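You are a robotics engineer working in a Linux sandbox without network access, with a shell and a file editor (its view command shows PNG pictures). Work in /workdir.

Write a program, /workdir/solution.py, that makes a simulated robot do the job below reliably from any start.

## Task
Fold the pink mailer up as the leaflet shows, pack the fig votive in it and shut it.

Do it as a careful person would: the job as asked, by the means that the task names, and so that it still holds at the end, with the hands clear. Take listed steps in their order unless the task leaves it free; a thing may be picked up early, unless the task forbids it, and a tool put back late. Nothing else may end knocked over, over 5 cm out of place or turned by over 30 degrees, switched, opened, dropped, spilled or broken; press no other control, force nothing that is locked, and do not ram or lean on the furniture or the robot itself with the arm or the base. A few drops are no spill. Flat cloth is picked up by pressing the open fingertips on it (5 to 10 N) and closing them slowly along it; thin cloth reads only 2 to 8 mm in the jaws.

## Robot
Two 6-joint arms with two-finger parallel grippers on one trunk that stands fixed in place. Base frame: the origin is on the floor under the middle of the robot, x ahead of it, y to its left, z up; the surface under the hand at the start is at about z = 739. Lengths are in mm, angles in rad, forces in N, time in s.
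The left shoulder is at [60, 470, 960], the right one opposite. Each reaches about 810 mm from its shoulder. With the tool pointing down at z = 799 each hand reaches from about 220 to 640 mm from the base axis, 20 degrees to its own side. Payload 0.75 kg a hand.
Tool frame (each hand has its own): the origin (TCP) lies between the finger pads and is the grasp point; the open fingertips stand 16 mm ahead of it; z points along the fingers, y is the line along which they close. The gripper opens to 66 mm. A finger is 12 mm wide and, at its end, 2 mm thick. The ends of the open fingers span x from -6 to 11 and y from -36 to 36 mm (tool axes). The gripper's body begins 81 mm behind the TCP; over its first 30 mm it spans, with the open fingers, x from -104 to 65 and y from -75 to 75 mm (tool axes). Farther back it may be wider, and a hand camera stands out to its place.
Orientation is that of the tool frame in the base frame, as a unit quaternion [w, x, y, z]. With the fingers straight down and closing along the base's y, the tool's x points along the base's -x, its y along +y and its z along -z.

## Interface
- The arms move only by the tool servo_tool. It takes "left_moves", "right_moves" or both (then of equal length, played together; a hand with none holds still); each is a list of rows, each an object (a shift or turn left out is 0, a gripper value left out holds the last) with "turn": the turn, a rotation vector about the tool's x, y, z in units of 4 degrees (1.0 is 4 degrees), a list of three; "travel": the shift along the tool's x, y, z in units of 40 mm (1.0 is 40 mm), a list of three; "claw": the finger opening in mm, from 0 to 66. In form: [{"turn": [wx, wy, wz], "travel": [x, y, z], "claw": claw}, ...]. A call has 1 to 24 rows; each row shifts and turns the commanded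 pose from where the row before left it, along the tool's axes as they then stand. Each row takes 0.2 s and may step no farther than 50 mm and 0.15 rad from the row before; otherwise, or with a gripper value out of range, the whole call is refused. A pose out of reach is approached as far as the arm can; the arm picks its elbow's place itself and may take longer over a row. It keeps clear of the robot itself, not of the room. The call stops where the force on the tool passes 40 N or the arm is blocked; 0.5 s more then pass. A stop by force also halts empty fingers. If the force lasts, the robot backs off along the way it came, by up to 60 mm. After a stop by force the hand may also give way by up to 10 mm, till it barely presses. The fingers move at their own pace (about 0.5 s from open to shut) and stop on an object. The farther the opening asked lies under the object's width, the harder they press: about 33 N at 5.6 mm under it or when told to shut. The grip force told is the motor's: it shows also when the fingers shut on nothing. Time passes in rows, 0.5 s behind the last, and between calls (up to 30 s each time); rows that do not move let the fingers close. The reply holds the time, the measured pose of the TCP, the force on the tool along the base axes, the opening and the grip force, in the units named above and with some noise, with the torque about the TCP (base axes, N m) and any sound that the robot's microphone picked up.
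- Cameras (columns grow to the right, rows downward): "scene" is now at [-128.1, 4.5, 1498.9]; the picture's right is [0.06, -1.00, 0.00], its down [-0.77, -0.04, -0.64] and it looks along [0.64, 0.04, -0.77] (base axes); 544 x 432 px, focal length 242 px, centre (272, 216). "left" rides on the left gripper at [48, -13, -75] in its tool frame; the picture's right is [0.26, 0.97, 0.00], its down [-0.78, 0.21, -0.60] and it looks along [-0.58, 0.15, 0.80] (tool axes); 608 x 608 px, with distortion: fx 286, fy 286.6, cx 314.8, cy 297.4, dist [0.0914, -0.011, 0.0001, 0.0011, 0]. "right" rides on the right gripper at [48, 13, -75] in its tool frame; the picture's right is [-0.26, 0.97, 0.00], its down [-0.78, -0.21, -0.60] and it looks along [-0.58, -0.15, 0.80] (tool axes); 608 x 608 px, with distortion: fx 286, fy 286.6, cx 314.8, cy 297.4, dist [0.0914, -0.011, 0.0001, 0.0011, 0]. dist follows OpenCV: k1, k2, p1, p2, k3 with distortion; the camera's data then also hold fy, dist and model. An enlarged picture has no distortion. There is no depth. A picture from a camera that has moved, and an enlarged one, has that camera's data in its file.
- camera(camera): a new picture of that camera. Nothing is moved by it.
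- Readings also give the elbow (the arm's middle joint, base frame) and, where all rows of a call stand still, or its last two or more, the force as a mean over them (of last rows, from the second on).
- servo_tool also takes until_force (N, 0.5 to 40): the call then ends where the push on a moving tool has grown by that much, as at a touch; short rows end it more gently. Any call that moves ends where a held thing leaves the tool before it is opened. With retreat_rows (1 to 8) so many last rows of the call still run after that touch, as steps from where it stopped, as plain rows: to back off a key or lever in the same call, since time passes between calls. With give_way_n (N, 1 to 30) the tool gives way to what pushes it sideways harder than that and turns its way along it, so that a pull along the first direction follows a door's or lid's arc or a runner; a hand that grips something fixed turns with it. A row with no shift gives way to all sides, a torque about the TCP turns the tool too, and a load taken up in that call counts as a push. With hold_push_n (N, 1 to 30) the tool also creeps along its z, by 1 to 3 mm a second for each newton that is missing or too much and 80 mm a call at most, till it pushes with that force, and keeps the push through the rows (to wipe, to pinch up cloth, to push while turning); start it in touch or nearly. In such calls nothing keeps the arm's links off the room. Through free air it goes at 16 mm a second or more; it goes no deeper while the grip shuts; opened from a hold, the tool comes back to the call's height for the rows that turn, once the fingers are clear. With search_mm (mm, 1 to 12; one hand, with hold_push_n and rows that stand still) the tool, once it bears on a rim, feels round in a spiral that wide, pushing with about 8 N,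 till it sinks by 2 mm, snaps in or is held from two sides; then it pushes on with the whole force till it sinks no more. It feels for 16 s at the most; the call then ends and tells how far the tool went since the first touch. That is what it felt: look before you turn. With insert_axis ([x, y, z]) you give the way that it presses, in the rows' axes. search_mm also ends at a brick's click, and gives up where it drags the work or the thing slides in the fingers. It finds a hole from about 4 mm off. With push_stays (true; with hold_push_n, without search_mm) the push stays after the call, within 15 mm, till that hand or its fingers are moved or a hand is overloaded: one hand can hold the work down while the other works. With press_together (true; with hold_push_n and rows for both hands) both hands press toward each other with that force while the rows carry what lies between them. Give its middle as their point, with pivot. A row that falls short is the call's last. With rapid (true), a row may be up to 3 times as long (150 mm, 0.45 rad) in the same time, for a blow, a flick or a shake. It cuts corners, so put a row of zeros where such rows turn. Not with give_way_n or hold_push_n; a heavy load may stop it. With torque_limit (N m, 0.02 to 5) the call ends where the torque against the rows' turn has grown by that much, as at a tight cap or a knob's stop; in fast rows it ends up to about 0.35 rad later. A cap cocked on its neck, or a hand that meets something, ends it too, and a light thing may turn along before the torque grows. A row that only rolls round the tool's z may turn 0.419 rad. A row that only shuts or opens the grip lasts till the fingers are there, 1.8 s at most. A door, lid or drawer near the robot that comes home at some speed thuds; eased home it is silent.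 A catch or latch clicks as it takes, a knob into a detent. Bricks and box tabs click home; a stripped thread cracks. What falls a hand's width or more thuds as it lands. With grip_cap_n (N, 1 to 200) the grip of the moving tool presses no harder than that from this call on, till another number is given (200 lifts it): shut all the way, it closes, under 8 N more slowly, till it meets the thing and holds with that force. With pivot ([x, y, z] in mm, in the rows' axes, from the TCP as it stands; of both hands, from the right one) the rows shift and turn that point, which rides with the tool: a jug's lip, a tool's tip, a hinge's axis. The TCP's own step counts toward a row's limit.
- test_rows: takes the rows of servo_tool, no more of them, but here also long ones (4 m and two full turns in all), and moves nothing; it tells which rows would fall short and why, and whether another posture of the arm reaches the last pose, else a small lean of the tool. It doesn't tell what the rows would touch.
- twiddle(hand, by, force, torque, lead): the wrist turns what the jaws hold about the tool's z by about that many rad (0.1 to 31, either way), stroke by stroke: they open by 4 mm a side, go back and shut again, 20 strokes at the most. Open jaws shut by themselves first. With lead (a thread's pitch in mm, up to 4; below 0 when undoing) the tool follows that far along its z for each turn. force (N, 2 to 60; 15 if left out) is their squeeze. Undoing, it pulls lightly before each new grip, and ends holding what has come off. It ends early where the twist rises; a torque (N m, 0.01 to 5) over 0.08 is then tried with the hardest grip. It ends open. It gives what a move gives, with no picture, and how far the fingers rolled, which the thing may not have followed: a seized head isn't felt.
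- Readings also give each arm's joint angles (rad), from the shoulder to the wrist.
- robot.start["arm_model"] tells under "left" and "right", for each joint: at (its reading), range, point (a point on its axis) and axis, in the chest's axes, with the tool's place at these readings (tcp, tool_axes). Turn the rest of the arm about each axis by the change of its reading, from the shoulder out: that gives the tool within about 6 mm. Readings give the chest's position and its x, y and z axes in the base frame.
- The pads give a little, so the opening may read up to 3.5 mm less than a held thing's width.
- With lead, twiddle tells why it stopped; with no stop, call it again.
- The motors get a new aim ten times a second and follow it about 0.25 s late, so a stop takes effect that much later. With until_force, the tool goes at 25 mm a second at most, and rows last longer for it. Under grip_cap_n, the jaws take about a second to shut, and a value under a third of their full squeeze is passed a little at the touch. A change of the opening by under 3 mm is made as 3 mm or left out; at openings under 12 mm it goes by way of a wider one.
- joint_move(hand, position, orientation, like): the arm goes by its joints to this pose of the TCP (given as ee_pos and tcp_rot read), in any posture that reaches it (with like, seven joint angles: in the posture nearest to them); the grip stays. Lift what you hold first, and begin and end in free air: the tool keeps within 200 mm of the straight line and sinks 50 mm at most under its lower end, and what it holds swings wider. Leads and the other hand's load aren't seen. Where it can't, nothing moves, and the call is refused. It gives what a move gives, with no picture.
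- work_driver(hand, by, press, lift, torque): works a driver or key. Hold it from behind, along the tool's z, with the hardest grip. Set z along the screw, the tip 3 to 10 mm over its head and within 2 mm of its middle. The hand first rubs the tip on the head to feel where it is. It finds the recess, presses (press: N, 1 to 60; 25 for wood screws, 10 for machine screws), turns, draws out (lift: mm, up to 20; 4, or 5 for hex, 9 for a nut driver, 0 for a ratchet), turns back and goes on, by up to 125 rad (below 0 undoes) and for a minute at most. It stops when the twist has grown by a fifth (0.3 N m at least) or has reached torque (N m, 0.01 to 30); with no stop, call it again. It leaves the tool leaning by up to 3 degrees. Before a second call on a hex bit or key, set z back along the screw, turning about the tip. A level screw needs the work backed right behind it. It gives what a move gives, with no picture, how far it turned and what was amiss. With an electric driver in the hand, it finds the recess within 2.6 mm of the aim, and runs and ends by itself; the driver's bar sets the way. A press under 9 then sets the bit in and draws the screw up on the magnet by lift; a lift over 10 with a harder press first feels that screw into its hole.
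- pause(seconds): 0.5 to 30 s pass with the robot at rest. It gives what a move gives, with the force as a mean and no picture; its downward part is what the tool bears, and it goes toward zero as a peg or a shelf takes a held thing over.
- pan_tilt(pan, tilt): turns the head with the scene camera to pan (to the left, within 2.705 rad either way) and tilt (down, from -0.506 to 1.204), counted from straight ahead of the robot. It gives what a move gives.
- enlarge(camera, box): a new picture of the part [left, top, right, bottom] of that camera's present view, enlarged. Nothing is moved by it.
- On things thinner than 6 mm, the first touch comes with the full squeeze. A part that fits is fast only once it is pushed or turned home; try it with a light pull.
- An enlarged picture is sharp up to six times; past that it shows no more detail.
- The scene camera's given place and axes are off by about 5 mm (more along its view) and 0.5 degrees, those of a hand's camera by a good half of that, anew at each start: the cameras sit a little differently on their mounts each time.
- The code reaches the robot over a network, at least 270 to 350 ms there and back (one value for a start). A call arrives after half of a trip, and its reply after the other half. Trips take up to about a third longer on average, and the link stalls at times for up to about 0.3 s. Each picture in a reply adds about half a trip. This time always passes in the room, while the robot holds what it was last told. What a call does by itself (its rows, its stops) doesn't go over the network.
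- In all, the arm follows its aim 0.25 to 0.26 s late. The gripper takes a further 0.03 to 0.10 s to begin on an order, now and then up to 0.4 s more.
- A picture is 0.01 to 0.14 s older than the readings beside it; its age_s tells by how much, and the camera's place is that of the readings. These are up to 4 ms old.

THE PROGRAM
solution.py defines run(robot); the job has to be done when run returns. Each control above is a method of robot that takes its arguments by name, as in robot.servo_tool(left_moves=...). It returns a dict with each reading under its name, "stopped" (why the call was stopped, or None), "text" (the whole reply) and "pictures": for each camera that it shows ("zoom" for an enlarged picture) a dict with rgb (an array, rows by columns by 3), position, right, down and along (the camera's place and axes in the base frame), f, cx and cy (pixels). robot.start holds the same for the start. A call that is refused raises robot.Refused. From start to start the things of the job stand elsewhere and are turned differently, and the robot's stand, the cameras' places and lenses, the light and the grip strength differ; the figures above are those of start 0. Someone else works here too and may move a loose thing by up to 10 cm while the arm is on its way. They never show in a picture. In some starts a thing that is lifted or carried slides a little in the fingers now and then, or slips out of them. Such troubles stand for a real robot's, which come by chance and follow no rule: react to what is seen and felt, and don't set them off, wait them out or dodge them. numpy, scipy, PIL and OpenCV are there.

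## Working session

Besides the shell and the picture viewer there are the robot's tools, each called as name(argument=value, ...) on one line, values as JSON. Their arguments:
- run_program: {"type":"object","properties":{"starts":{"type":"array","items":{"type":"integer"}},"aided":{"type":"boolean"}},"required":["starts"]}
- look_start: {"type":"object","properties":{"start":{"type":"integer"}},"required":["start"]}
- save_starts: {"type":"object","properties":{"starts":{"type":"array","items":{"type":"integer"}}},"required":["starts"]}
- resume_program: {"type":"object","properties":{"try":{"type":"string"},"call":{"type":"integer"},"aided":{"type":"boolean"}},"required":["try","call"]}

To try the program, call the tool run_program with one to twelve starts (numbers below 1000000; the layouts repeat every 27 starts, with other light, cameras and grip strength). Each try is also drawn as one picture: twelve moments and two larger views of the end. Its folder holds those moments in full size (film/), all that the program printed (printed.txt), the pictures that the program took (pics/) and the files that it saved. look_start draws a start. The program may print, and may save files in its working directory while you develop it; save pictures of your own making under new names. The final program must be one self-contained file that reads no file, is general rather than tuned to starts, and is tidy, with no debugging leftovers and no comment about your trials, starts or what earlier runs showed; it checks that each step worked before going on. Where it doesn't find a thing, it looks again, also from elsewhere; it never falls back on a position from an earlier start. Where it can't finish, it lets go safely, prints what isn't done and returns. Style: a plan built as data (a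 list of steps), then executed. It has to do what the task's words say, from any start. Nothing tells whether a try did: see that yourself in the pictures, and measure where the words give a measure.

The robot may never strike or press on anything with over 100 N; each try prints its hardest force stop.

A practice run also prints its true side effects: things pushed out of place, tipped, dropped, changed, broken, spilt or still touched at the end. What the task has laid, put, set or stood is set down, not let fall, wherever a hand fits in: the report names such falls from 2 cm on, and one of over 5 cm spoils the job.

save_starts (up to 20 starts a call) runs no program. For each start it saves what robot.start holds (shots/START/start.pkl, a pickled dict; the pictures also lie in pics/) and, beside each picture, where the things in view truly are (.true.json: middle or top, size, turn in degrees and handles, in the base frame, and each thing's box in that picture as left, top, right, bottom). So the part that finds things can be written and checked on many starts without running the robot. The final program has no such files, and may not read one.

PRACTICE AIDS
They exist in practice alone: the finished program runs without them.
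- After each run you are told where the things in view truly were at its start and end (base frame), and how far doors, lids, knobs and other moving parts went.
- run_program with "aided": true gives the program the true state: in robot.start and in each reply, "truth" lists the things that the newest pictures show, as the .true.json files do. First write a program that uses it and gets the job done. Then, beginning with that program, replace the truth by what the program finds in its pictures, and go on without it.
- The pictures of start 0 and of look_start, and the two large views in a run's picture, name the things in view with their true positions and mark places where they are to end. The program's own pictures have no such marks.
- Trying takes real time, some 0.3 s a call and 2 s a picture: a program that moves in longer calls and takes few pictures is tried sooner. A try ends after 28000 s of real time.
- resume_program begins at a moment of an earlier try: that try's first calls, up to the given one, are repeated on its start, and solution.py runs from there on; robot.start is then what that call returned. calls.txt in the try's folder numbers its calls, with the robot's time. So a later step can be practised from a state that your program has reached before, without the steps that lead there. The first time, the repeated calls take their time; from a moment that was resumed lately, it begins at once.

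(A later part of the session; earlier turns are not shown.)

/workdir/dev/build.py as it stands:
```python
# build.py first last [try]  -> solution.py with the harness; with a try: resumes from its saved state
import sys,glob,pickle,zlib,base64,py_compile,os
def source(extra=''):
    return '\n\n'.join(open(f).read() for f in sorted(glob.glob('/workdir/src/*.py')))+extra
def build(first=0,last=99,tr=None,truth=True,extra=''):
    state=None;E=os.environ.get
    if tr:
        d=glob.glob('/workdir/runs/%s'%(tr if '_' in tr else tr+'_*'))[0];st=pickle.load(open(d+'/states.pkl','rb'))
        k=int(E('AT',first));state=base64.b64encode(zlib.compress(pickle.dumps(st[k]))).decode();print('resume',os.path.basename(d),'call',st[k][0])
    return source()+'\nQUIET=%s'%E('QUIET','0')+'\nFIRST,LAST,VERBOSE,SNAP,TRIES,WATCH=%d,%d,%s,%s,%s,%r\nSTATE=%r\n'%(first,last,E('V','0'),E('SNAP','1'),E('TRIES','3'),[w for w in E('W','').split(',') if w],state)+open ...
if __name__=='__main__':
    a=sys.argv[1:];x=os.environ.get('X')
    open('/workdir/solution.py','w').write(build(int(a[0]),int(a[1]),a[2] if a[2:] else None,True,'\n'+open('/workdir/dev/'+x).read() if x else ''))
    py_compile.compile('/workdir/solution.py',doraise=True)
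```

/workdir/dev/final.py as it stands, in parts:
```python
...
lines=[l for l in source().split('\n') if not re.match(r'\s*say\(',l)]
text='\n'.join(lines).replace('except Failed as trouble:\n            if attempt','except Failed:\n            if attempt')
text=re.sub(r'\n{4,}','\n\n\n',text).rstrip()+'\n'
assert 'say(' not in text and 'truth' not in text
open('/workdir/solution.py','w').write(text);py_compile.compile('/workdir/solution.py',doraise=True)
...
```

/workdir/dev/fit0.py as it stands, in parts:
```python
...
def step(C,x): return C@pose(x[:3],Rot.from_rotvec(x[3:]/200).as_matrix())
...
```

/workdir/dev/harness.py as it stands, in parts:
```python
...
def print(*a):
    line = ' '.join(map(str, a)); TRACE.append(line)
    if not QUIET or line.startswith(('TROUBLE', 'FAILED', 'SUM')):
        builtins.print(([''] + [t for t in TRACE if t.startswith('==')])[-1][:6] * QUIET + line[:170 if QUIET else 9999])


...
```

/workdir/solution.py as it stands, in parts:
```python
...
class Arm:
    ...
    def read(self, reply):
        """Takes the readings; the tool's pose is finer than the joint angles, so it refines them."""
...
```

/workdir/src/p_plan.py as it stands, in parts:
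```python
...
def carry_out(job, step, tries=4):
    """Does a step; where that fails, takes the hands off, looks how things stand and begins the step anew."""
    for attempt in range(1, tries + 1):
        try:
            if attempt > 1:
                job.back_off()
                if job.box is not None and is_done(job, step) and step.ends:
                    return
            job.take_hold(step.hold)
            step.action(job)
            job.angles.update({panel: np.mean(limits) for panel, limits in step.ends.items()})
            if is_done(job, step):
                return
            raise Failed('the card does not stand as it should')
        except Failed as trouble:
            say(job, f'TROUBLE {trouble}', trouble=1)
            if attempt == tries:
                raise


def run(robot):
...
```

```bash
cd /workdir; python - <<'E'
p='src/p_plan.py';s=open(p).read()
s=s.replace("""            if attempt == tries:
                raise
""","""            if attempt == tries:
                raise
            print(f'Trying again to {step.text}: {trouble}.')
""")
open(p,'w').write(s)
p='dev/final.py';s=open(p).read()
s=s.replace(""".replace('except Failed as trouble:\\n            if attempt','except Failed:\\n            if attempt')""","")
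open(p,'w').write(s)
E
cd dev; python final.py; diff solution_v1.py ../solution.py; cp ../solution.py solution_v2.py
```

```text
1620 lines, longest 135
1603c1603
<         except Failed:
---
>         except Failed as trouble:
1605a1606
>             print(f'Trying again to {step.text}: {trouble}.')
```

run_program(starts=[139,140,141,144,145,146,147,148,149,150,151,152], aided=false)

```text
start 139: the program ran to its end; ended at 1180 s after 488 calls; force stops 0; side effects: none; picture: runs/079_start139/film.png
truly, at the start (base frame, mm): pink mailer middle [392.0, 53.0, 742.0], turned -45.0 degrees; fig votive middle [611.0, -205.0, 767.0], turned -6.0 degrees; pink mailer inside top [395.0, 56.0, 744.0], turned -45.0 degrees; pink mailer left outer wall middle [309.0, 136.0, 742.0], turned to -0.0 degrees (shut 90.0, open 0.0); pink mailer left wall top middle [286.0, 160.0, 742.0], turned to -0.0 degrees (shut 90.0, open 0.0); pink mailer left back ear middle [375.0, 191.0, 743.0], turned to -0.0 degrees (shut 90.0, open 0.0); pink mailer left inner wall middle [263.0, 183.0, 742.0], turned to -0.0 degrees (shut 90.0, open 0.0); pink mailer left front ear middle [255.0, 71.0, 742.0], turned to 0.0 degrees (shut 90.0, open 0.0); pink mailer back wall middle [453.0, 114.0, 743.0], turned to 0.2 degrees (shut 90.0, open 0.0); pink mailer front wall middle [332.0, -8.0, 742.0], turned to 0.0 degrees (shut 90.0, open 0.0); grey silicone mat middle [482.0, 124.0, 741.0], turned -135.0 degrees; pink mailer left lid wing middle [444.0, 244.0, 743.0], turned to 0.0 degrees (shut 90.0, open 0.0); pink mailer lid middle [513.0, 174.0, 743.0], turned to 0.1 degrees (shut 90.0, open 0.0); pink mailer right outer wall middle [476.0, -30.0, 742.0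], turned to -0.0 degrees (shut 90.0, open 0.0); pink mailer right back ear middle [530.0, 35.0, 743.0], turned to -0.0 degrees (shut 90.0, open 0.0); pink mailer right front ear middle [410.0, -85.0, 742.0], turned to 0.0 degrees (shut 90.0, open 0.0)
truly, at the end (base frame, mm): pink mailer middle [356.0, 18.0, 742.0], turned -86.0 degrees; fig votive middle [367.0, 19.0, 761.0], turned -53.0 degrees; pink mailer inside top [360.0, 19.0, 744.0], turned -86.0 degrees; stencil wallet middle [531.0, 538.0, 904.0], turned -135.0 degrees; cling film box middle [432.0, 637.0, 930.0], turned -135.0 degrees; baking paper roll middle [476.0, 610.0, 886.0], turned -135.0 degrees; pink mailer left wall top middle [351.0, 103.0, 801.0], turned to 87.1 degrees (shut 90.0, open 0.0); grey woven basket middle [497.0, 649.0, 858.0], turned -135.0 degrees; pink mailer left outer wall middle [351.0, 107.0, 772.0], turned to 89.5 degrees (shut 90.0, open 0.0); pink mailer left inner wall middle [351.0, 100.0, 773.0], turned to 92.2 degrees (shut 90.0, open 0.0); pink mailer left back ear middle [382.0, 105.0, 770.0], turned to 89.5 degrees (shut 90.0, open 0.0); pink mailer left front ear middle [319.0, 101.0, 771.0], turned to 89.5 degrees (shut 90.0, open 0.0); cedar votive middle [600.0, -290.0, 767.0], turned -26.0 degrees; pink mailer left lid wing middle [352.0, 93.0, 777.0], turned to 96.1 degrees (shut 90.0, open 0.0); pink mailer right wall top middle [362.0, -67.0, 802.0], turned to 80.8 degrees (shut 90.0, open 0.0); black brush case middle [579.0, 657.0, 892.0], turned -135.0 degrees
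truly, parts that move: pink mailer left outer wall turns from 90 (shut) to 0 (open) degrees: -0 at the start, -0.1 to 90.5 on the way, 89.5 at the end; pink mailer left wall top turns from 90 (shut) to 0 (open) degrees: -0 at the start, -0 to 98.3 on the way, 87.1 at the end; pink mailer left back ear turns from 90 (shut) to 0 (open) degrees: -0 at the start, -21.1 to 154.4 on the way, 89.5 at the end; pink mailer left inner wall turns from 90 (shut) to 0 (open) degrees: -0 at the start, -0 to 109.8 on the way, 92.2 at the end; pink mailer left front ear turns from 90 (shut) to 0 (open) degrees: 0 at the start, -11.7 to 155.3 on the way, 89.5 at the end; pink mailer back wall turns from 90 (shut) to 0 (open) degrees: 0.2 at the start, -2.4 to 145.3 on the way, 91.1 at the end; pink mailer front wall turns from 90 (shut) to 0 (open) degrees: 0 at the start, 0 to 142 on the way, 89.3 at the end; pink mailer left lid wing turns from 90 (shut) to 0 (open) degrees: 0 at the start, -0.4 to 164.8 on the way, 96.1 at the end
The mailer is folded, packed and shut.

start 140: the program ran to its end; ended at 1236 s after 492 calls; force stops 0; side effects: none; picture: runs/079_start140/film.png
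truly, at the start (base frame, mm): pink mailer middle [357.0, 88.0, 742.0], turned -45.0 degrees; fig votive middle [599.0, -143.0, 767.0], turned 170.0 degrees; pink mailer inside top [360.0, 91.0, 744.0], turned -45.0 degrees; pink mailer lid middle [478.0, 209.0, 743.0], turned to 0.1 degrees (shut 90.0, open 0.0); pink mailer left lid wing middle [408.0, 279.0, 743.0], turned to 0.0 degrees (shut 90.0, open 0.0); pink mailer back wall middle [418.0, 149.0, 743.0], turned to 0.2 degrees (shut 90.0, open 0.0); grey silicone mat middle [446.0, 160.0, 741.0], turned -135.0 degrees; pink mailer left back ear middle [339.0, 226.0, 743.0], turned to -0.0 degrees (shut 90.0, open 0.0); pink mailer tuck flap middle [535.0, 266.0, 744.0], turned to -0.0 degrees (shut 90.0, open 0.0); pink mailer right lid wing middle [548.0, 140.0, 743.0], turned to 0.0 degrees (shut 90.0, open 0.0); pink mailer left outer wall middle [274.0, 172.0, 742.0], turned to -0.0 degrees (shut 90.0, open 0.0); pink mailer right back ear middle [495.0, 71.0, 743.0], turned to -0.0 degrees (shut 90.0, open 0.0); pink mailer left wall top middle [250.0, 195.0, 742.0], turned to -0.0 degrees (shut 90.0, open 0.0); mailer leaflet middle [676.0, 308.0, 874.0], turned -45.0 degrees; pink mailer left inner wall middle [228.0, 218.0, 742.0], turned to -0.0 degrees (shut 90.0, open 0.0); pink mailer right outer wall middle [441.0, 5.0, 742.0], turned to -0.0 degrees (shut 90.0, open 0.0)
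truly, at the end (base frame, mm): pink mailer middle [390.0, 4.0, 742.0], turned -95.0 degrees; fig votive middle [400.0, 3.0, 761.0], turned 88.0 degrees; pink mailer inside top [394.0, 4.0, 744.0], turned -95.0 degrees; stencil wallet middle [496.0, 573.0, 904.0], turned -134.0 degrees; cling film box middle [397.0, 672.0, 930.0], turned -134.0 degrees; baking paper roll middle [441.0, 646.0, 886.0], turned -134.0 degrees; pink mailer left wall top middle [397.0, 89.0, 802.0], turned to 82.7 degrees (shut 90.0, open 0.0); olive craft mat middle [575.0, 422.0, 740.0], turned -135.0 degrees; rose votive middle [568.0, -226.0, 767.0], turned 157.0 degrees; pink mailer right wall top middle [383.0, -81.0, 802.0], turned to 80.4 degrees (shut 90.0, open 0.0); grey woven basket middle [462.0, 684.0, 858.0], turned -134.0 degrees; grey silicone mat middle [446.0, 160.0, 741.0], turned -135.0 degrees; pink mailer left front ear middle [365.0, 92.0, 771.0], turned to 89.5 degrees (shut 90.0, open 0.0); pink mailer left outer wall middle [397.0, 92.0, 772.0], turned to 89.6 degrees (shut 90.0, open 0.0); mailer leaflet middle [678.0, 310.0, 874.0], turned -46.0 degrees; pink mailer right outer wall middle [383.0, -84.0, 772.0], turned to 89.6 degrees (shut 90.0, open 0.0)
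truly, parts that move: pink mailer lid turns from 90 (shut) to 0 (open) degrees: 0.1 at the start, -51.8 to 90.4 on the way, 90.4 at the end; pink mailer left lid wing turns from 90 (shut) to 0 (open) degrees: 0 at the start, -2.1 to 165.6 on the way, 96.8 at the end; pink mailer back wall turns from 90 (shut) to 0 (open) degrees: 0.2 at the start, -2.3 to 144.2 on the way, 91.2 at the end; pink mailer left back ear turns from 90 (shut) to 0 (open) degrees: -0 at the start, -18.2 to 153.8 on the way, 89.5 at the end; pink mailer tuck flap turns from 90 (shut) to 0 (open) degrees: -0 at the start, -1.1 to 131.8 on the way, 89.2 at the end; pink mailer right lid wing turns from 90 (shut) to 0 (open) degrees: 0 at the start, 0 to 167.7 on the way, 98 at the end; pink mailer left outer wall turns from 90 (shut) to 0 (open) degrees: -0 at the start, -0 to 90.4 on the way, 89.6 at the end; pink mailer right back ear turns from 90 (shut) to 0 (open) degrees: -0 at the start, -18.2 to 156.7 on the way, 89.5 at the end
The mailer is folded, packed and shut.

start 141: the program ran to its end; ended at 1299 s after 538 calls; force stops 0; side effects: vt board was pushed out of place; picture: runs/079_start141/film.png
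truly, at the start (base frame, mm): pink mailer middle [322.0, 124.0, 742.0], turned -45.0 degrees; fig votive middle [544.0, -112.0, 767.0], turned -53.0 degrees; pink mailer inside top [325.0, 127.0, 744.0], turned -45.0 degrees; pink mailer back wall middle [383.0, 185.0, 743.0], turned to 0.2 degrees (shut 90.0, open 0.0); grey silicone mat middle [411.0, 195.0, 741.0], turned -135.0 degrees; pink mailer lid middle [442.0, 244.0, 743.0], turned to 0.1 degrees (shut 90.0, open 0.0); pink mailer left back ear middle [304.0, 261.0, 743.0], turned to -0.0 degrees (shut 90.0, open 0.0); pink mailer left lid wing middle [373.0, 315.0, 743.0], turned to 0.0 degrees (shut 90.0, open 0.0); pink mailer right back ear middle [459.0, 106.0, 743.0], turned to -0.0 degrees (shut 90.0, open 0.0); pink mailer right lid wing middle [513.0, 175.0, 743.0], turned to 0.0 degrees (shut 90.0, open 0.0); pink mailer tuck flap middle [499.0, 301.0, 744.0], turned to -0.0 degrees (shut 90.0, open 0.0); pink mailer left outer wall middle [238.0, 207.0, 742.0], turned to -0.0 degrees (shut 90.0, open 0.0); pink mailer right outer wall middle [405.0, 40.0, 742.0], turned to -0.0 degrees (shut 90.0, open 0.0); pink mailer left wall top middle [215.0, 230.0, 742.0], turned to -0.0 degrees (shut 90.0, open 0.0); pink mailer right wall top middle [428.0, 17.0, 742.0], turned to -0.0 degrees (shut 90.0, open 0.0); pink mailer front wall middle [261.0, 63.0, 742.0], turned to 0.0 degrees (shut 90.0, open 0.0)
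truly, at the end (base frame, mm): pink mailer middle [349.0, 20.0, 742.0], turned -88.0 degrees; fig votive middle [356.0, 17.0, 761.0], turned -100.0 degrees; pink mailer inside top [353.0, 20.0, 744.0], turned -88.0 degrees; stencil wallet middle [461.0, 609.0, 903.0], turned -134.0 degrees; baking paper roll middle [406.0, 681.0, 886.0], turned -134.0 degrees; cling film box middle [362.0, 708.0, 929.0], turned -134.0 degrees; grey silicone mat middle [411.0, 195.0, 741.0], turned -135.0 degrees; pink mailer left wall top middle [347.0, 105.0, 801.0], turned to 85.2 degrees (shut 90.0, open 0.0); mailer leaflet middle [643.0, 345.0, 874.0], turned -46.0 degrees; olive craft mat middle [539.0, 458.0, 740.0], turned -135.0 degrees; pink mailer left outer wall middle [346.0, 109.0, 772.0], turned to 89.5 degrees (shut 90.0, open 0.0); pink mailer left inner wall middle [347.0, 101.0, 773.0], turned to 94.1 degrees (shut 90.0, open 0.0); pink mailer left back ear middle [378.0, 106.0, 770.0], turned to 89.5 degrees (shut 90.0, open 0.0); pink mailer left front ear middle [315.0, 104.0, 771.0], turned to 89.5 degrees (shut 90.0, open 0.0); pink mailer left lid wing middle [347.0, 94.0, 777.0], turned to 96.7 degrees (shut 90.0, open 0.0); pink mailer right wall top middle [352.0, -65.0, 802.0], turned to 80.8 degrees (shut 90.0, open 0.0)
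truly, parts that move: pink mailer back wall turns from 90 (shut) to 0 (open) degrees: 0.2 at the start, -2.3 to 145.7 on the way, 91.2 at the end; pink mailer lid turns from 90 (shut) to 0 (open) degrees: 0.1 at the start, -53.9 to 91.1 on the way, 91.1 at the end; pink mailer left back ear turns from 90 (shut) to 0 (open) degrees: -0 at the start, -9.7 to 153.3 on the way, 89.5 at the end; pink mailer left lid wing turns from 90 (shut) to 0 (open) degrees: 0 at the start, -0.7 to 165.8 on the way, 96.7 at the end; pink mailer right back ear turns from 90 (shut) to 0 (open) degrees: -0 at the start, -22.2 to 156 on the way, 89.5 at the end; pink mailer right lid wing turns from 90 (shut) to 0 (open) degrees: 0 at the start, -1.5 to 171.6 on the way, 100.2 at the end; pink mailer tuck flap turns from 90 (shut) to 0 (open) degrees: -0 at the start, -0.1 to 132.7 on the way, 88.5 at the end; pink mailer left outer wall turns from 90 (shut) to 0 (open) degrees: -0 at the start, -0 to 90.5 on the way, 89.5 at the end
Trying again to fold the right back ear: the card does not stand as it should.
The mailer is folded, packed and shut.

start 144: the program ran to its end; ended at 1257 s after 522 calls; force stops 0; side effects: none; picture: runs/079_start144/film.png
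truly, at the start (base frame, mm): pink mailer middle [357.0, 88.0, 742.0], turned -45.0 degrees; fig votive middle [577.0, -89.0, 768.0], turned -37.0 degrees; pink mailer inside top [360.0, 91.0, 744.0], turned -45.0 degrees; pink mailer left outer wall middle [274.0, 172.0, 742.0], turned to -0.0 degrees (shut 90.0, open 0.0); pink mailer left back ear middle [339.0, 226.0, 743.0], turned to -0.0 degrees (shut 90.0, open 0.0); pink mailer left wall top middle [250.0, 195.0, 742.0], turned to -0.0 degrees (shut 90.0, open 0.0); pink mailer back wall middle [418.0, 149.0, 743.0], turned to 0.2 degrees (shut 90.0, open 0.0); pink mailer left inner wall middle [228.0, 218.0, 742.0], turned to -0.0 degrees (shut 90.0, open 0.0); pink mailer left front ear middle [220.0, 106.0, 742.0], turned to 0.0 degrees (shut 90.0, open 0.0); grey silicone mat middle [446.0, 160.0, 741.0], turned -135.0 degrees; pink mailer front wall middle [296.0, 28.0, 742.0], turned to 0.0 degrees (shut 90.0, open 0.0); pink mailer left lid wing middle [408.0, 279.0, 743.0], turned to 0.0 degrees (shut 90.0, open 0.0); pink mailer lid middle [478.0, 209.0, 743.0], turned to 0.1 degrees (shut 90.0, open 0.0); pink mailer right back ear middle [495.0, 71.0, 743.0], turned to -0.0 degrees (shut 90.0, open 0.0); pink mailer right outer wall middle [441.0, 5.0, 742.0], turned to -0.0 degrees (shut 90.0, open 0.0); pink mailer right front ear middle [375.0, -49.0, 742.0], turned to 0.0 degrees (shut 90.0, open 0.0)
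truly, at the end (base frame, mm): pink mailer middle [366.0, 6.0, 742.0], turned -90.0 degrees; fig votive middle [378.0, 6.0, 761.0], turned -60.0 degrees; pink mailer inside top [370.0, 6.0, 744.0], turned -90.0 degrees; stencil wallet middle [496.0, 573.0, 903.0], turned -134.0 degrees; cling film box middle [397.0, 672.0, 929.0], turned -134.0 degrees; baking paper roll middle [441.0, 646.0, 886.0], turned -134.0 degrees; pink mailer left wall top middle [367.0, 92.0, 802.0], turned to 83.9 degrees (shut 90.0, open 0.0); pink mailer right wall top middle [366.0, -79.0, 802.0], turned to 80.9 degrees (shut 90.0, open 0.0); grey woven basket middle [462.0, 684.0, 858.0], turned -134.0 degrees; olive craft mat middle [575.0, 422.0, 740.0], turned -135.0 degrees; grey silicone mat middle [446.0, 160.0, 741.0], turned -135.0 degrees; pink mailer left outer wall middle [367.0, 95.0, 772.0], turned to 89.6 degrees (shut 90.0, open 0.0); pink mailer right outer wall middle [366.0, -82.0, 772.0], turned to 89.6 degrees (shut 90.0, open 0.0); pink mailer left inner wall middle [367.0, 88.0, 773.0], turned to 95.4 degrees (shut 90.0, open 0.0); pink mailer right front ear middle [334.0, -79.0, 771.0], turned to 89.5 degrees (shut 90.0, open 0.0); pink mailer left lid wing middle [367.0, 81.0, 778.0], turned to 96.5 degrees (shut 90.0, open 0.0)
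truly, parts that move: pink mailer left outer wall turns from 90 (shut) to 0 (open) degrees: -0 at the start, -0.1 to 90.4 on the way, 89.6 at the end; pink mailer left back ear turns from 90 (shut) to 0 (open) degrees: -0 at the start, -22 to 154.7 on the way, 89.5 at the end; pink mailer left wall top turns from 90 (shut) to 0 (open) degrees: -0 at the start, -0 to 98.6 on the way, 83.9 at the end; pink mailer back wall turns from 90 (shut) to 0 (open) degrees: 0.2 at the start, -0.6 to 145.7 on the way, 91.2 at the end; pink mailer left inner wall turns from 90 (shut) to 0 (open) degrees: -0 at the start, -0 to 109.9 on the way, 95.4 at the end; pink mailer left front ear turns from 90 (shut) to 0 (open) degrees: 0 at the start, -12.3 to 157.7 on the way, 89.5 at the end; pink mailer front wall turns from 90 (shut) to 0 (open) degrees: 0 at the start, 0 to 142.3 on the way, 89.2 at the end; pink mailer left lid wing turns from 90 (shut) to 0 (open) degrees: 0 at the start, 0 to 165.4 on the way, 96.5 at the end
Trying again to fold the right back ear: the card does not stand as it should.
The mailer is folded, packed and shut.

start 145: the program ran to its end; ended at 1214 s after 495 calls; force stops 0; side effects: none; picture: runs/079_start145/film.png
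truly, at the start (base frame, mm): pink mailer middle [392.0, 53.0, 742.0], turned -45.0 degrees; fig votive middle [612.0, -125.0, 768.0], turned -37.0 degrees; pink mailer inside top [395.0, 56.0, 744.0], turned -45.0 degrees; pink mailer left outer wall middle [309.0, 136.0, 742.0], turned to -0.0 degrees (shut 90.0, open 0.0); pink mailer left wall top middle [286.0, 160.0, 742.0], turned to -0.0 degrees (shut 90.0, open 0.0); pink mailer left back ear middle [375.0, 191.0, 743.0], turned to -0.0 degrees (shut 90.0, open 0.0); pink mailer left inner wall middle [263.0, 183.0, 742.0], turned to -0.0 degrees (shut 90.0, open 0.0); pink mailer left front ear middle [255.0, 71.0, 742.0], turned to 0.0 degrees (shut 90.0, open 0.0); pink mailer back wall middle [453.0, 114.0, 743.0], turned to 0.2 degrees (shut 90.0, open 0.0); pink mailer right front ear middle [410.0, -85.0, 742.0], turned to 0.0 degrees (shut 90.0, open 0.0); pink mailer left lid wing middle [444.0, 244.0, 743.0], turned to 0.0 degrees (shut 90.0, open 0.0); pink mailer front wall middle [332.0, -8.0, 742.0], turned to 0.0 degrees (shut 90.0, open 0.0); grey silicone mat middle [482.0, 124.0, 741.0], turned -135.0 degrees; pink mailer lid middle [513.0, 174.0, 743.0], turned to 0.1 degrees (shut 90.0, open 0.0); pink mailer right outer wall middle [476.0, -30.0, 742.0], turned to -0.0 degrees (shut 90.0, open 0.0); pink mailer right wall top middle [499.0, -54.0, 742.0], turned to -0.0 degrees (shut 90.0, open 0.0)
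truly, at the end (base frame, mm): pink mailer middle [371.0, -5.0, 742.0], turned -88.0 degrees; fig votive middle [384.0, -5.0, 761.0], turned -63.0 degrees; pink mailer inside top [375.0, -5.0, 744.0], turned -88.0 degrees; stencil wallet middle [531.0, 538.0, 904.0], turned -134.0 degrees; cling film box middle [432.0, 637.0, 930.0], turned -134.0 degrees; baking paper roll middle [476.0, 610.0, 886.0], turned -134.0 degrees; grey woven basket middle [497.0, 649.0, 858.0], turned -134.0 degrees; pink mailer left wall top middle [369.0, 80.0, 802.0], turned to 83.5 degrees (shut 90.0, open 0.0); pink mailer right wall top middle [374.0, -90.0, 802.0], turned to 81.0 degrees (shut 90.0, open 0.0); cedar votive middle [559.0, -192.0, 767.0], turned -57.0 degrees; pink mailer left outer wall middle [369.0, 83.0, 772.0], turned to 89.6 degrees (shut 90.0, open 0.0); pink mailer right outer wall middle [374.0, -93.0, 772.0], turned to 89.6 degrees (shut 90.0, open 0.0); black brush case middle [579.0, 657.0, 892.0], turned -134.0 degrees; pink mailer right front ear middle [342.0, -91.0, 771.0], turned to 89.5 degrees (shut 90.0, open 0.0); pink mailer left front ear middle [337.0, 79.0, 771.0], turned to 89.5 degrees (shut 90.0, open 0.0); pink mailer left inner wall middle [369.0, 76.0, 773.0], turned to 95.7 degrees (shut 90.0, open 0.0)
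truly, parts that move: pink mailer left outer wall turns from 90 (shut) to 0 (open) degrees: -0 at the start, -0 to 90.4 on the way, 89.6 at the end; pink mailer left wall top turns from 90 (shut) to 0 (open) degrees: -0 at the start, -0 to 98.2 on the way, 83.5 at the end; pink mailer left back ear turns from 90 (shut) to 0 (open) degrees: -0 at the start, -19.5 to 153.3 on the way, 89.5 at the end; pink mailer left inner wall turns from 90 (shut) to 0 (open) degrees: -0 at the start, -0 to 109.2 on the way, 95.7 at the end; pink mailer left front ear turns from 90 (shut) to 0 (open) degrees: 0 at the start, -11.2 to 155.8 on the way, 89.5 at the end; pink mailer back wall turns from 90 (shut) to 0 (open) degrees: 0.2 at the start, -2.2 to 144.7 on the way, 91.1 at the end; pink mailer right front ear turns from 90 (shut) to 0 (open) degrees: 0 at the start, -11.2 to 154.3 on the way, 89.5 at the end; pink mailer left lid wing turns from 90 (shut) to 0 (open) degrees: 0 at the start, -0.6 to 164.3 on the way, 95.8 at the end
The mailer is folded, packed and shut.

start 146: the program ran to its end; ended at 1168 s after 515 calls; force stops 0; side effects: none; picture: runs/079_start146/film.png
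truly, at the start (base frame, mm): pink mailer middle [357.0, 159.0, 742.0], turned -45.0 degrees; fig votive middle [577.0, -18.0, 768.0], turned -37.0 degrees; pink mailer inside top [360.0, 162.0, 744.0], turned -45.0 degrees; pink mailer left back ear middle [339.0, 297.0, 743.0], turned to -0.0 degrees (shut 90.0, open 0.0); pink mailer left outer wall middle [274.0, 243.0, 742.0], turned to -0.0 degrees (shut 90.0, open 0.0); pink mailer back wall middle [418.0, 220.0, 743.0], turned to 0.2 degrees (shut 90.0, open 0.0); pink mailer left wall top middle [250.0, 266.0, 742.0], turned to -0.0 degrees (shut 90.0, open 0.0); pink mailer left inner wall middle [228.0, 289.0, 742.0], turned to -0.0 degrees (shut 90.0, open 0.0); grey silicone mat middle [446.0, 231.0, 741.0], turned -135.0 degrees; pink mailer left lid wing middle [408.0, 350.0, 743.0], turned to 0.0 degrees (shut 90.0, open 0.0); pink mailer left front ear middle [220.0, 177.0, 742.0], turned to 0.0 degrees (shut 90.0, open 0.0); pink mailer lid middle [478.0, 280.0, 743.0], turned to 0.1 degrees (shut 90.0, open 0.0); pink mailer front wall middle [296.0, 99.0, 742.0], turned to 0.0 degrees (shut 90.0, open 0.0); pink mailer right back ear middle [495.0, 141.0, 743.0], turned to -0.0 degrees (shut 90.0, open 0.0); pink mailer right outer wall middle [441.0, 76.0, 742.0], turned to -0.0 degrees (shut 90.0, open 0.0); pink mailer tuck flap middle [535.0, 337.0, 744.0], turned to -0.0 degrees (shut 90.0, open 0.0)
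truly, at the end (base frame, mm): pink mailer middle [386.0, 63.0, 742.0], turned -91.0 degrees; fig votive middle [391.0, 62.0, 761.0], turned -52.0 degrees; pink mailer inside top [390.0, 63.0, 744.0], turned -91.0 degrees; pink mailer left lid wing middle [468.0, 160.0, 851.0], turned to -1.3 degrees (shut 90.0, open 0.0); pink mailer left wall top middle [387.0, 148.0, 802.0], turned to 84.4 degrees (shut 90.0, open 0.0); stencil wallet middle [496.0, 644.0, 904.0], turned -135.0 degrees; grey silicone mat middle [446.0, 230.0, 741.0], turned -135.0 degrees; pink mailer left outer wall middle [387.0, 151.0, 772.0], turned to 89.6 degrees (shut 90.0, open 0.0); pink mailer left front ear middle [355.0, 148.0, 770.0], turned to 89.5 degrees (shut 90.0, open 0.0); pink mailer left inner wall middle [387.0, 144.0, 773.0], turned to 94.9 degrees (shut 90.0, open 0.0); pink mailer left back ear middle [418.0, 147.0, 770.0], turned to 89.5 degrees (shut 90.0, open 0.0); pink mailer tuck flap middle [473.0, 62.0, 918.0], turned to 70.3 degrees (shut 90.0, open 0.0); baking paper roll middle [441.0, 716.0, 886.0], turned -135.0 degrees; cling film box middle [397.0, 743.0, 930.0], turned -135.0 degrees; pink mailer lid middle [466.0, 62.0, 850.0], turned to -27.1 degrees (shut 90.0, open 0.0); mailer leaflet middle [679.0, 382.0, 874.0], turned -45.0 degrees
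truly, parts that move: pink mailer left back ear turns from 90 (shut) to 0 (open) degrees: -0 at the start, -14.8 to 154.5 on the way, 89.5 at the end; pink mailer left outer wall turns from 90 (shut) to 0 (open) degrees: -0 at the start, -0 to 90.4 on the way, 89.6 at the end; pink mailer back wall turns from 90 (shut) to 0 (open) degrees: 0.2 at the start, -2.5 to 143.2 on the way, 90.5 at the end; pink mailer left wall top turns from 90 (shut) to 0 (open) degrees: -0 at the start, -0 to 98.4 on the way, 84.4 at the end; pink mailer left inner wall turns from 90 (shut) to 0 (open) degrees: -0 at the start, -0 to 108.5 on the way, 94.9 at the end; pink mailer left lid wing turns from 90 (shut) to 0 (open) degrees: 0 at the start, -1.4 to 1.4 on the way, -1.3 at the end; pink mailer left front ear turns from 90 (shut) to 0 (open) degrees: 0 at the start, -12.1 to 155.2 on the way, 89.5 at the end; pink mailer lid turns from 90 (shut) to 0 (open) degrees: 0.1 at the start, -51 to 14.3 on the way, -27.1 at the end
Trying again to fold the right back ear: the card does not stand as it should.
Trying again to fold the right wing: the card does not stand as it should.
Trying again to fold the right wing: the card does not stand as it should.
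Trying again to fold the right wing: the card does not stand as it should.
Could not fold the right wing: the card does not stand as it should. Not done: fold the right wing; fold the left wing; draw the lid forward; shut the lid

start 147: the program ran to its end; ended at 1176 s after 485 calls; force stops 0; side effects: none; picture: runs/079_start147/film.png
truly, at the start (base frame, mm): pink mailer middle [428.0, 88.0, 742.0], turned -45.0 degrees; fig votive middle [648.0, -89.0, 768.0], turned -37.0 degrees; pink mailer inside top [431.0, 91.0, 744.0], turned -45.0 degrees; pink mailer left wall top middle [321.0, 195.0, 742.0], turned to -0.0 degrees (shut 90.0, open 0.0); pink mailer left back ear middle [410.0, 226.0, 743.0], turned to -0.0 degrees (shut 90.0, open 0.0); pink mailer left inner wall middle [298.0, 218.0, 742.0], turned to -0.0 degrees (shut 90.0, open 0.0); pink mailer left outer wall middle [344.0, 172.0, 742.0], turned to -0.0 degrees (shut 90.0, open 0.0); pink mailer left lid wing middle [479.0, 279.0, 743.0], turned to 0.0 degrees (shut 90.0, open 0.0); pink mailer left front ear middle [290.0, 106.0, 742.0], turned to 0.0 degrees (shut 90.0, open 0.0); pink mailer back wall middle [489.0, 149.0, 743.0], turned to 0.2 degrees (shut 90.0, open 0.0); grey silicone mat middle [517.0, 160.0, 741.0], turned -135.0 degrees; pink mailer lid middle [548.0, 209.0, 743.0], turned to 0.1 degrees (shut 90.0, open 0.0); pink mailer front wall middle [367.0, 28.0, 742.0], turned to 0.0 degrees (shut 90.0, open 0.0); pink mailer tuck flap middle [605.0, 266.0, 744.0], turned to -0.0 degrees (shut 90.0, open 0.0); pink mailer right back ear middle [565.0, 71.0, 743.0], turned to -0.0 degrees (shut 90.0, open 0.0); pink mailer right outer wall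 middle [511.0, 5.0, 742.0], turned to -0.0 degrees (shut 90.0, open 0.0)
truly, at the end (base frame, mm): pink mailer middle [364.0, 76.0, 742.0], turned -91.0 degrees; fig votive middle [374.0, 75.0, 761.0], turned -61.0 degrees; pink mailer inside top [368.0, 76.0, 744.0], turned -91.0 degrees; pink mailer left wall top middle [366.0, 161.0, 802.0], turned to 84.4 degrees (shut 90.0, open 0.0); stencil wallet middle [566.0, 573.0, 904.0], turned -135.0 degrees; cling film box middle [467.0, 672.0, 930.0], turned -135.0 degrees; pink mailer left outer wall middle [366.0, 164.0, 772.0], turned to 89.5 degrees (shut 90.0, open 0.0); pink mailer left front ear middle [334.0, 161.0, 771.0], turned to 89.5 degrees (shut 90.0, open 0.0); pink mailer left inner wall middle [365.0, 157.0, 773.0], turned to 94.9 degrees (shut 90.0, open 0.0); pink mailer left lid wing middle [366.0, 149.0, 778.0], turned to 100.1 degrees (shut 90.0, open 0.0); pink mailer left back ear middle [397.0, 160.0, 770.0], turned to 89.5 degrees (shut 90.0, open 0.0); baking paper roll middle [512.0, 646.0, 886.0], turned -135.0 degrees; pink mailer lid middle [364.0, 76.0, 799.0], turned to 91.2 degrees (shut 90.0, open 0.0); pink mailer front wall middle [307.0, 77.0, 771.0], turned to 89.2 degrees (shut 90.0, open 0.0); pink mailer tuck flap middle [310.0, 77.0, 770.0], turned to 88.4 degrees (shut 90.0, open 0.0); grey silicone mat middle [517.0, 160.0, 741.0], turned -135.0 degrees
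truly, parts that move: pink mailer left wall top turns from 90 (shut) to 0 (open) degrees: -0 at the start, -0 to 98 on the way, 84.4 at the end; pink mailer left back ear turns from 90 (shut) to 0 (open) degrees: -0 at the start, -23.5 to 153.4 on the way, 89.5 at the end; pink mailer left inner wall turns from 90 (shut) to 0 (open) degrees: -0 at the start, -0 to 106.1 on the way, 94.9 at the end; pink mailer left outer wall turns from 90 (shut) to 0 (open) degrees: -0 at the start, -0.2 to 90.5 on the way, 89.5 at the end; pink mailer left lid wing turns from 90 (shut) to 0 (open) degrees: 0 at the start, -0.3 to 171.3 on the way, 100.1 at the end; pink mailer left front ear turns from 90 (shut) to 0 (open) degrees: 0 at the start, -10.8 to 159.4 on the way, 89.5 at the end; pink mailer back wall turns from 90 (shut) to 0 (open) degrees: 0.2 at the start, -1.7 to 146.2 on the way, 91.2 at the end; pink mailer lid turns from 90 (shut) to 0 (open) degrees: 0.1 at the start, -53.1 to 91.2 on the way, 91.2 at the end
The mailer is folded, packed and shut.

start 148: the program ran to its end; ended at 1201 s after 500 calls; force stops 0; side effects: none; picture: runs/079_start148/film.png
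truly, at the start (base frame, mm): pink mailer middle [357.0, 88.0, 742.0], turned -45.0 degrees; fig votive middle [577.0, -89.0, 768.0], turned -37.0 degrees; pink mailer inside top [360.0, 91.0, 744.0], turned -45.0 degrees; pink mailer left outer wall middle [274.0, 172.0, 742.0], turned to -0.0 degrees (shut 90.0, open 0.0); pink mailer left back ear middle [339.0, 226.0, 743.0], turned to -0.0 degrees (shut 90.0, open 0.0); pink mailer left wall top middle [250.0, 195.0, 742.0], turned to -0.0 degrees (shut 90.0, open 0.0); pink mailer back wall middle [418.0, 149.0, 743.0], turned to 0.2 degrees (shut 90.0, open 0.0); pink mailer left front ear middle [220.0, 106.0, 742.0], turned to 0.0 degrees (shut 90.0, open 0.0); pink mailer left inner wall middle [228.0, 218.0, 742.0], turned to -0.0 degrees (shut 90.0, open 0.0); pink mailer front wall middle [296.0, 28.0, 742.0], turned to 0.0 degrees (shut 90.0, open 0.0); grey silicone mat middle [446.0, 160.0, 741.0], turned -135.0 degrees; pink mailer left lid wing middle [408.0, 279.0, 743.0], turned to 0.0 degrees (shut 90.0, open 0.0); pink mailer lid middle [478.0, 209.0, 743.0], turned to 0.1 degrees (shut 90.0, open 0.0); pink mailer right outer wall middle [441.0, 5.0, 742.0], turned to -0.0 degrees (shut 90.0, open 0.0); pink mailer right back ear middle [495.0, 71.0, 743.0], turned to -0.0 degrees (shut 90.0, open 0.0); pink mailer right front ear middle [375.0, -49.0, 742.0], turned to 0.0 degrees (shut 90.0, open 0.0)
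truly, at the end (base frame, mm): pink mailer middle [354.0, 21.0, 742.0], turned -91.0 degrees; fig votive middle [364.0, 20.0, 761.0], turned -84.0 degrees; pink mailer inside top [358.0, 21.0, 744.0], turned -91.0 degrees; stencil wallet middle [496.0, 573.0, 904.0], turned -135.0 degrees; cling film box middle [397.0, 672.0, 930.0], turned -135.0 degrees; baking paper roll middle [441.0, 646.0, 886.0], turned -135.0 degrees; pink mailer left wall top middle [356.0, 106.0, 802.0], turned to 84.7 degrees (shut 90.0, open 0.0); pink mailer left outer wall middle [356.0, 109.0, 772.0], turned to 89.5 degrees (shut 90.0, open 0.0); pink mailer left front ear middle [324.0, 107.0, 771.0], turned to 89.5 degrees (shut 90.0, open 0.0); pink mailer left inner wall middle [356.0, 102.0, 773.0], turned to 94.5 degrees (shut 90.0, open 0.0); olive craft mat middle [575.0, 422.0, 740.0], turned -135.0 degrees; grey silicone mat middle [446.0, 160.0, 741.0], turned -135.0 degrees; pink mailer left back ear middle [387.0, 105.0, 770.0], turned to 89.5 degrees (shut 90.0, open 0.0); pink mailer left lid wing middle [356.0, 94.0, 778.0], turned to 99.2 degrees (shut 90.0, open 0.0); grey woven basket middle [462.0, 684.0, 858.0], turned -135.0 degrees; cedar votive middle [524.0, -157.0, 767.0], turned -57.0 degrees
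truly, parts that move: pink mailer left outer wall turns from 90 (shut) to 0 (open) degrees: -0 at the start, -0 to 90.4 on the way, 89.5 at the end; pink mailer left back ear turns from 90 (shut) to 0 (open) degrees: -0 at the start, -19 to 153.2 on the way, 89.5 at the end; pink mailer left wall top turns from 90 (shut) to 0 (open) degrees: -0 at the start, -0 to 98.4 on the way, 84.7 at the end; pink mailer back wall turns from 90 (shut) to 0 (open) degrees: 0.2 at the start, -1.9 to 144.5 on the way, 91.1 at the end; pink mailer left front ear turns from 90 (shut) to 0 (open) degrees: 0 at the start, -10.5 to 157.4 on the way, 89.5 at the end; pink mailer left inner wall turns from 90 (shut) to 0 (open) degrees: -0 at the start, -0 to 109 on the way, 94.5 at the end; pink mailer front wall turns from 90 (shut) to 0 (open) degrees: 0 at the start, 0 to 141.5 on the way, 89.3 at the end; pink mailer left lid wing turns from 90 (shut) to 0 (open) degrees: 0 at the start, 0 to 169.9 on the way, 99.2 at the end
The mailer is folded, packed and shut.

start 149: the program ran to its end; ended at 1296 s after 524 calls; force stops 0; side effects: none; picture: runs/079_start149/film.png
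truly, at the start (base frame, mm): pink mailer middle [392.0, 53.0, 742.0], turned -45.0 degrees; fig votive middle [612.0, -125.0, 768.0], turned -37.0 degrees; pink mailer inside top [395.0, 56.0, 744.0], turned -45.0 degrees; pink mailer left outer wall middle [309.0, 136.0, 742.0], turned to -0.0 degrees (shut 90.0, open 0.0); pink mailer left wall top middle [286.0, 160.0, 742.0], turned to -0.0 degrees (shut 90.0, open 0.0); pink mailer left back ear middle [375.0, 191.0, 743.0], turned to -0.0 degrees (shut 90.0, open 0.0); pink mailer left inner wall middle [263.0, 183.0, 742.0], turned to -0.0 degrees (shut 90.0, open 0.0); pink mailer left front ear middle [255.0, 71.0, 742.0], turned to 0.0 degrees (shut 90.0, open 0.0); pink mailer back wall middle [453.0, 114.0, 743.0], turned to 0.2 degrees (shut 90.0, open 0.0); pink mailer front wall middle [332.0, -8.0, 742.0], turned to 0.0 degrees (shut 90.0, open 0.0); grey silicone mat middle [482.0, 124.0, 741.0], turned -135.0 degrees; pink mailer left lid wing middle [444.0, 244.0, 743.0], turned to 0.0 degrees (shut 90.0, open 0.0); pink mailer lid middle [513.0, 174.0, 743.0], turned to 0.1 degrees (shut 90.0, open 0.0); pink mailer right outer wall middle [476.0, -30.0, 742.0], turned to -0.0 degrees (shut 90.0, open 0.0); pink mailer right back ear middle [530.0, 35.0, 743.0], turned to -0.0 degrees (shut 90.0, open 0.0); pink mailer right front ear middle [410.0, -85.0, 742.0], turned to 0.0 degrees (shut 90.0, open 0.0)
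truly, at the end (base frame, mm): pink mailer middle [346.0, 16.0, 742.0], turned -91.0 degrees; fig votive middle [357.0, 12.0, 761.0], turned -90.0 degrees; pink mailer inside top [350.0, 15.0, 744.0], turned -91.0 degrees; stencil wallet middle [531.0, 538.0, 903.0], turned -134.0 degrees; cling film box middle [432.0, 637.0, 929.0], turned -134.0 degrees; baking paper roll middle [476.0, 611.0, 886.0], turned -134.0 degrees; grey woven basket middle [497.0, 649.0, 858.0], turned -134.0 degrees; pink mailer left wall top middle [348.0, 101.0, 802.0], turned to 84.2 degrees (shut 90.0, open 0.0); pink mailer left outer wall middle [348.0, 104.0, 772.0], turned to 89.6 degrees (shut 90.0, open 0.0); pink mailer right wall top middle [345.0, -70.0, 802.0], turned to 80.7 degrees (shut 90.0, open 0.0); pink mailer left front ear middle [316.0, 101.0, 771.0], turned to 89.5 degrees (shut 90.0, open 0.0); pink mailer left inner wall middle [348.0, 97.0, 773.0], turned to 95.1 degrees (shut 90.0, open 0.0); pink mailer left back ear middle [379.0, 100.0, 770.0], turned to 89.5 degrees (shut 90.0, open 0.0); cedar votive middle [559.0, -192.0, 767.0], turned -57.0 degrees; pink mailer left lid wing middle [348.0, 89.0, 778.0], turned to 99.7 degrees (shut 90.0, open 0.0); black brush case middle [579.0, 657.0, 892.0], turned -134.0 degrees
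truly, parts that move: pink mailer left outer wall turns from 90 (shut) to 0 (open) degrees: -0 at the start, -0 to 90.5 on the way, 89.6 at the end; pink mailer left wall top turns from 90 (shut) to 0 (open) degrees: -0 at the start, -0 to 98.5 on the way, 84.2 at the end; pink mailer left back ear turns from 90 (shut) to 0 (open) degrees: -0 at the start, -26.8 to 153.2 on the way, 89.5 at the end; pink mailer left inner wall turns from 90 (shut) to 0 (open) degrees: -0 at the start, -0 to 108.2 on the way, 95.1 at the end; pink mailer left front ear turns from 90 (shut) to 0 (open) degrees: 0 at the start, -11.9 to 158.7 on the way, 89.5 at the end; pink mailer back wall turns from 90 (shut) to 0 (open) degrees: 0.2 at the start, -2.3 to 147.3 on the way, 91.2 at the end; pink mailer front wall turns from 90 (shut) to 0 (open) degrees: 0 at the start, 0 to 142.1 on the way, 89.2 at the end; pink mailer left lid wing turns from 90 (shut) to 0 (open) degrees: 0 at the start, -2.3 to 170.3 on the way, 99.7 at the end
Trying again to fold the right back ear: the card does not stand as it should.
The mailer is folded, packed and shut.

start 150: the program ran to its end; ended at 1207 s after 502 calls; force stops 0; side effects: none; picture: runs/079_start150/film.png
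truly, at the start (base frame, mm): pink mailer middle [428.0, 88.0, 742.0], turned -45.0 degrees; fig votive middle [648.0, -89.0, 768.0], turned -37.0 degrees; pink mailer inside top [431.0, 91.0, 744.0], turned -45.0 degrees; pink mailer left front ear middle [290.0, 106.0, 742.0], turned to 0.0 degrees (shut 90.0, open 0.0); pink mailer left wall top middle [321.0, 195.0, 742.0], turned to -0.0 degrees (shut 90.0, open 0.0); pink mailer left outer wall middle [344.0, 172.0, 742.0], turned to -0.0 degrees (shut 90.0, open 0.0); pink mailer left inner wall middle [298.0, 218.0, 742.0], turned to -0.0 degrees (shut 90.0, open 0.0); pink mailer front wall middle [367.0, 28.0, 742.0], turned to 0.0 degrees (shut 90.0, open 0.0); pink mailer left back ear middle [410.0, 226.0, 743.0], turned to -0.0 degrees (shut 90.0, open 0.0); pink mailer back wall middle [489.0, 149.0, 743.0], turned to 0.2 degrees (shut 90.0, open 0.0); pink mailer right front ear middle [446.0, -49.0, 742.0], turned to 0.0 degrees (shut 90.0, open 0.0); grey silicone mat middle [517.0, 160.0, 741.0], turned -135.0 degrees; pink mailer left lid wing middle [479.0, 279.0, 743.0], turned to 0.0 degrees (shut 90.0, open 0.0); pink mailer right outer wall middle [511.0, 5.0, 742.0], turned to -0.0 degrees (shut 90.0, open 0.0); pink mailer lid middle [548.0, 209.0, 743.0], turned to 0.1 degrees (shut 90.0, open 0.0); pink mailer right wall top middle [534.0, -18.0, 742.0], turned to -0.0 degrees (shut 90.0, open 0.0)
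truly, at the end (base frame, mm): pink mailer middle [348.0, 87.0, 742.0], turned -87.0 degrees; fig votive middle [363.0, 89.0, 761.0], turned -41.0 degrees; pink mailer inside top [352.0, 87.0, 744.0], turned -87.0 degrees; pink mailer left wall top middle [343.0, 172.0, 801.0], turned to 90.5 degrees (shut 90.0, open 0.0); stencil wallet middle [566.0, 573.0, 904.0], turned -134.0 degrees; pink mailer left outer wall middle [343.0, 175.0, 772.0], turned to 89.5 degrees (shut 90.0, open 0.0); cling film box middle [467.0, 672.0, 930.0], turned -134.0 degrees; pink mailer left inner wall middle [344.0, 168.0, 772.0], turned to 88.8 degrees (shut 90.0, open 0.0); pink mailer left back ear middle [374.0, 173.0, 770.0], turned to 89.5 degrees (shut 90.0, open 0.0); pink mailer left lid wing middle [344.0, 161.0, 777.0], turned to 97.1 degrees (shut 90.0, open 0.0); pink mailer left front ear middle [311.0, 170.0, 771.0], turned to 89.5 degrees (shut 90.0, open 0.0); baking paper roll middle [512.0, 646.0, 886.0], turned -134.0 degrees; pink mailer lid middle [348.0, 87.0, 799.0], turned to 91.2 degrees (shut 90.0, open 0.0); pink mailer back wall middle [404.0, 90.0, 772.0], turned to 91.2 degrees (shut 90.0, open 0.0); pink mailer front wall middle [291.0, 83.0, 771.0], turned to 89.2 degrees (shut 90.0, open 0.0); pink mailer tuck flap middle [294.0, 83.0, 770.0], turned to 88.4 degrees (shut 90.0, open 0.0)
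truly, parts that move: pink mailer left front ear turns from 90 (shut) to 0 (open) degrees: 0 at the start, -11.9 to 160.2 on the way, 89.5 at the end; pink mailer left wall top turns from 90 (shut) to 0 (open) degrees: -0 at the start, -0 to 98.4 on the way, 90.5 at the end; pink mailer left outer wall turns from 90 (shut) to 0 (open) degrees: -0 at the start, -0.1 to 90.5 on the way, 89.5 at the end; pink mailer left inner wall turns from 90 (shut) to 0 (open) degrees: -0 at the start, -0 to 109.6 on the way, 88.8 at the end; pink mailer front wall turns from 90 (shut) to 0 (open) degrees: 0 at the start, 0 to 142.1 on the way, 89.2 at the end; pink mailer left back ear turns from 90 (shut) to 0 (open) degrees: -0 at the start, -14.9 to 153.7 on the way, 89.5 at the end; pink mailer back wall turns from 90 (shut) to 0 (open) degrees: 0.2 at the start, -2.4 to 143.2 on the way, 91.2 at the end; pink mailer right front ear turns from 90 (shut) to 0 (open) degrees: 0 at the start, -11.9 to 153.4 on the way, 89.5 at the end
The mailer is folded, packed and shut.

start 151: the program ran to its end; ended at 1181 s after 486 calls; force stops 0; side effects: none; picture: runs/079_start151/film.png
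truly, at the start (base frame, mm): pink mailer middle [357.0, 88.0, 742.0], turned -45.0 degrees; fig votive middle [577.0, -89.0, 768.0], turned -37.0 degrees; pink mailer inside top [360.0, 91.0, 744.0], turned -45.0 degrees; pink mailer left lid wing middle [408.0, 279.0, 743.0], turned to 0.0 degrees (shut 90.0, open 0.0); pink mailer lid middle [478.0, 209.0, 743.0], turned to 0.1 degrees (shut 90.0, open 0.0); pink mailer left back ear middle [339.0, 226.0, 743.0], turned to -0.0 degrees (shut 90.0, open 0.0); pink mailer tuck flap middle [535.0, 266.0, 744.0], turned to -0.0 degrees (shut 90.0, open 0.0); grey silicone mat middle [446.0, 160.0, 741.0], turned -135.0 degrees; pink mailer back wall middle [418.0, 149.0, 743.0], turned to 0.2 degrees (shut 90.0, open 0.0); mailer leaflet middle [676.0, 308.0, 874.0], turned -45.0 degrees; pink mailer right lid wing middle [548.0, 140.0, 743.0], turned to 0.0 degrees (shut 90.0, open 0.0); pink mailer left outer wall middle [274.0, 172.0, 742.0], turned to -0.0 degrees (shut 90.0, open 0.0); pink mailer left wall top middle [250.0, 195.0, 742.0], turned to -0.0 degrees (shut 90.0, open 0.0); stencil wallet middle [492.0, 570.0, 907.0], turned -135.0 degrees; pink mailer left inner wall middle [228.0, 218.0, 742.0], turned to -0.0 degrees (shut 90.0, open 0.0); olive craft mat middle [575.0, 422.0, 740.0], turned -135.0 degrees
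truly, at the end (base frame, mm): pink mailer middle [354.0, 24.0, 742.0], turned -91.0 degrees; fig votive middle [363.0, 24.0, 761.0], turned -84.0 degrees; pink mailer inside top [358.0, 24.0, 744.0], turned -91.0 degrees; stencil wallet middle [496.0, 573.0, 904.0], turned -135.0 degrees; cling film box middle [397.0, 672.0, 930.0], turned -135.0 degrees; baking paper roll middle [441.0, 646.0, 886.0], turned -135.0 degrees; pink mailer left wall top middle [356.0, 109.0, 802.0], turned to 85.9 degrees (shut 90.0, open 0.0); pink mailer left outer wall middle [356.0, 113.0, 772.0], turned to 89.5 degrees (shut 90.0, open 0.0); pink mailer left front ear middle [324.0, 110.0, 771.0], turned to 89.5 degrees (shut 90.0, open 0.0); pink mailer left inner wall middle [356.0, 105.0, 773.0], turned to 93.4 degrees (shut 90.0, open 0.0); pink mailer left lid wing middle [356.0, 97.0, 778.0], turned to 99.9 degrees (shut 90.0, open 0.0); pink mailer left back ear middle [387.0, 109.0, 770.0], turned to 89.5 degrees (shut 90.0, open 0.0); grey silicone mat middle [446.0, 160.0, 741.0], turned -135.0 degrees; olive craft mat middle [575.0, 422.0, 740.0], turned -135.0 degrees; grey woven basket middle [462.0, 684.0, 858.0], turned -135.0 degrees; cedar votive middle [524.0, -157.0, 767.0], turned -57.0 degrees
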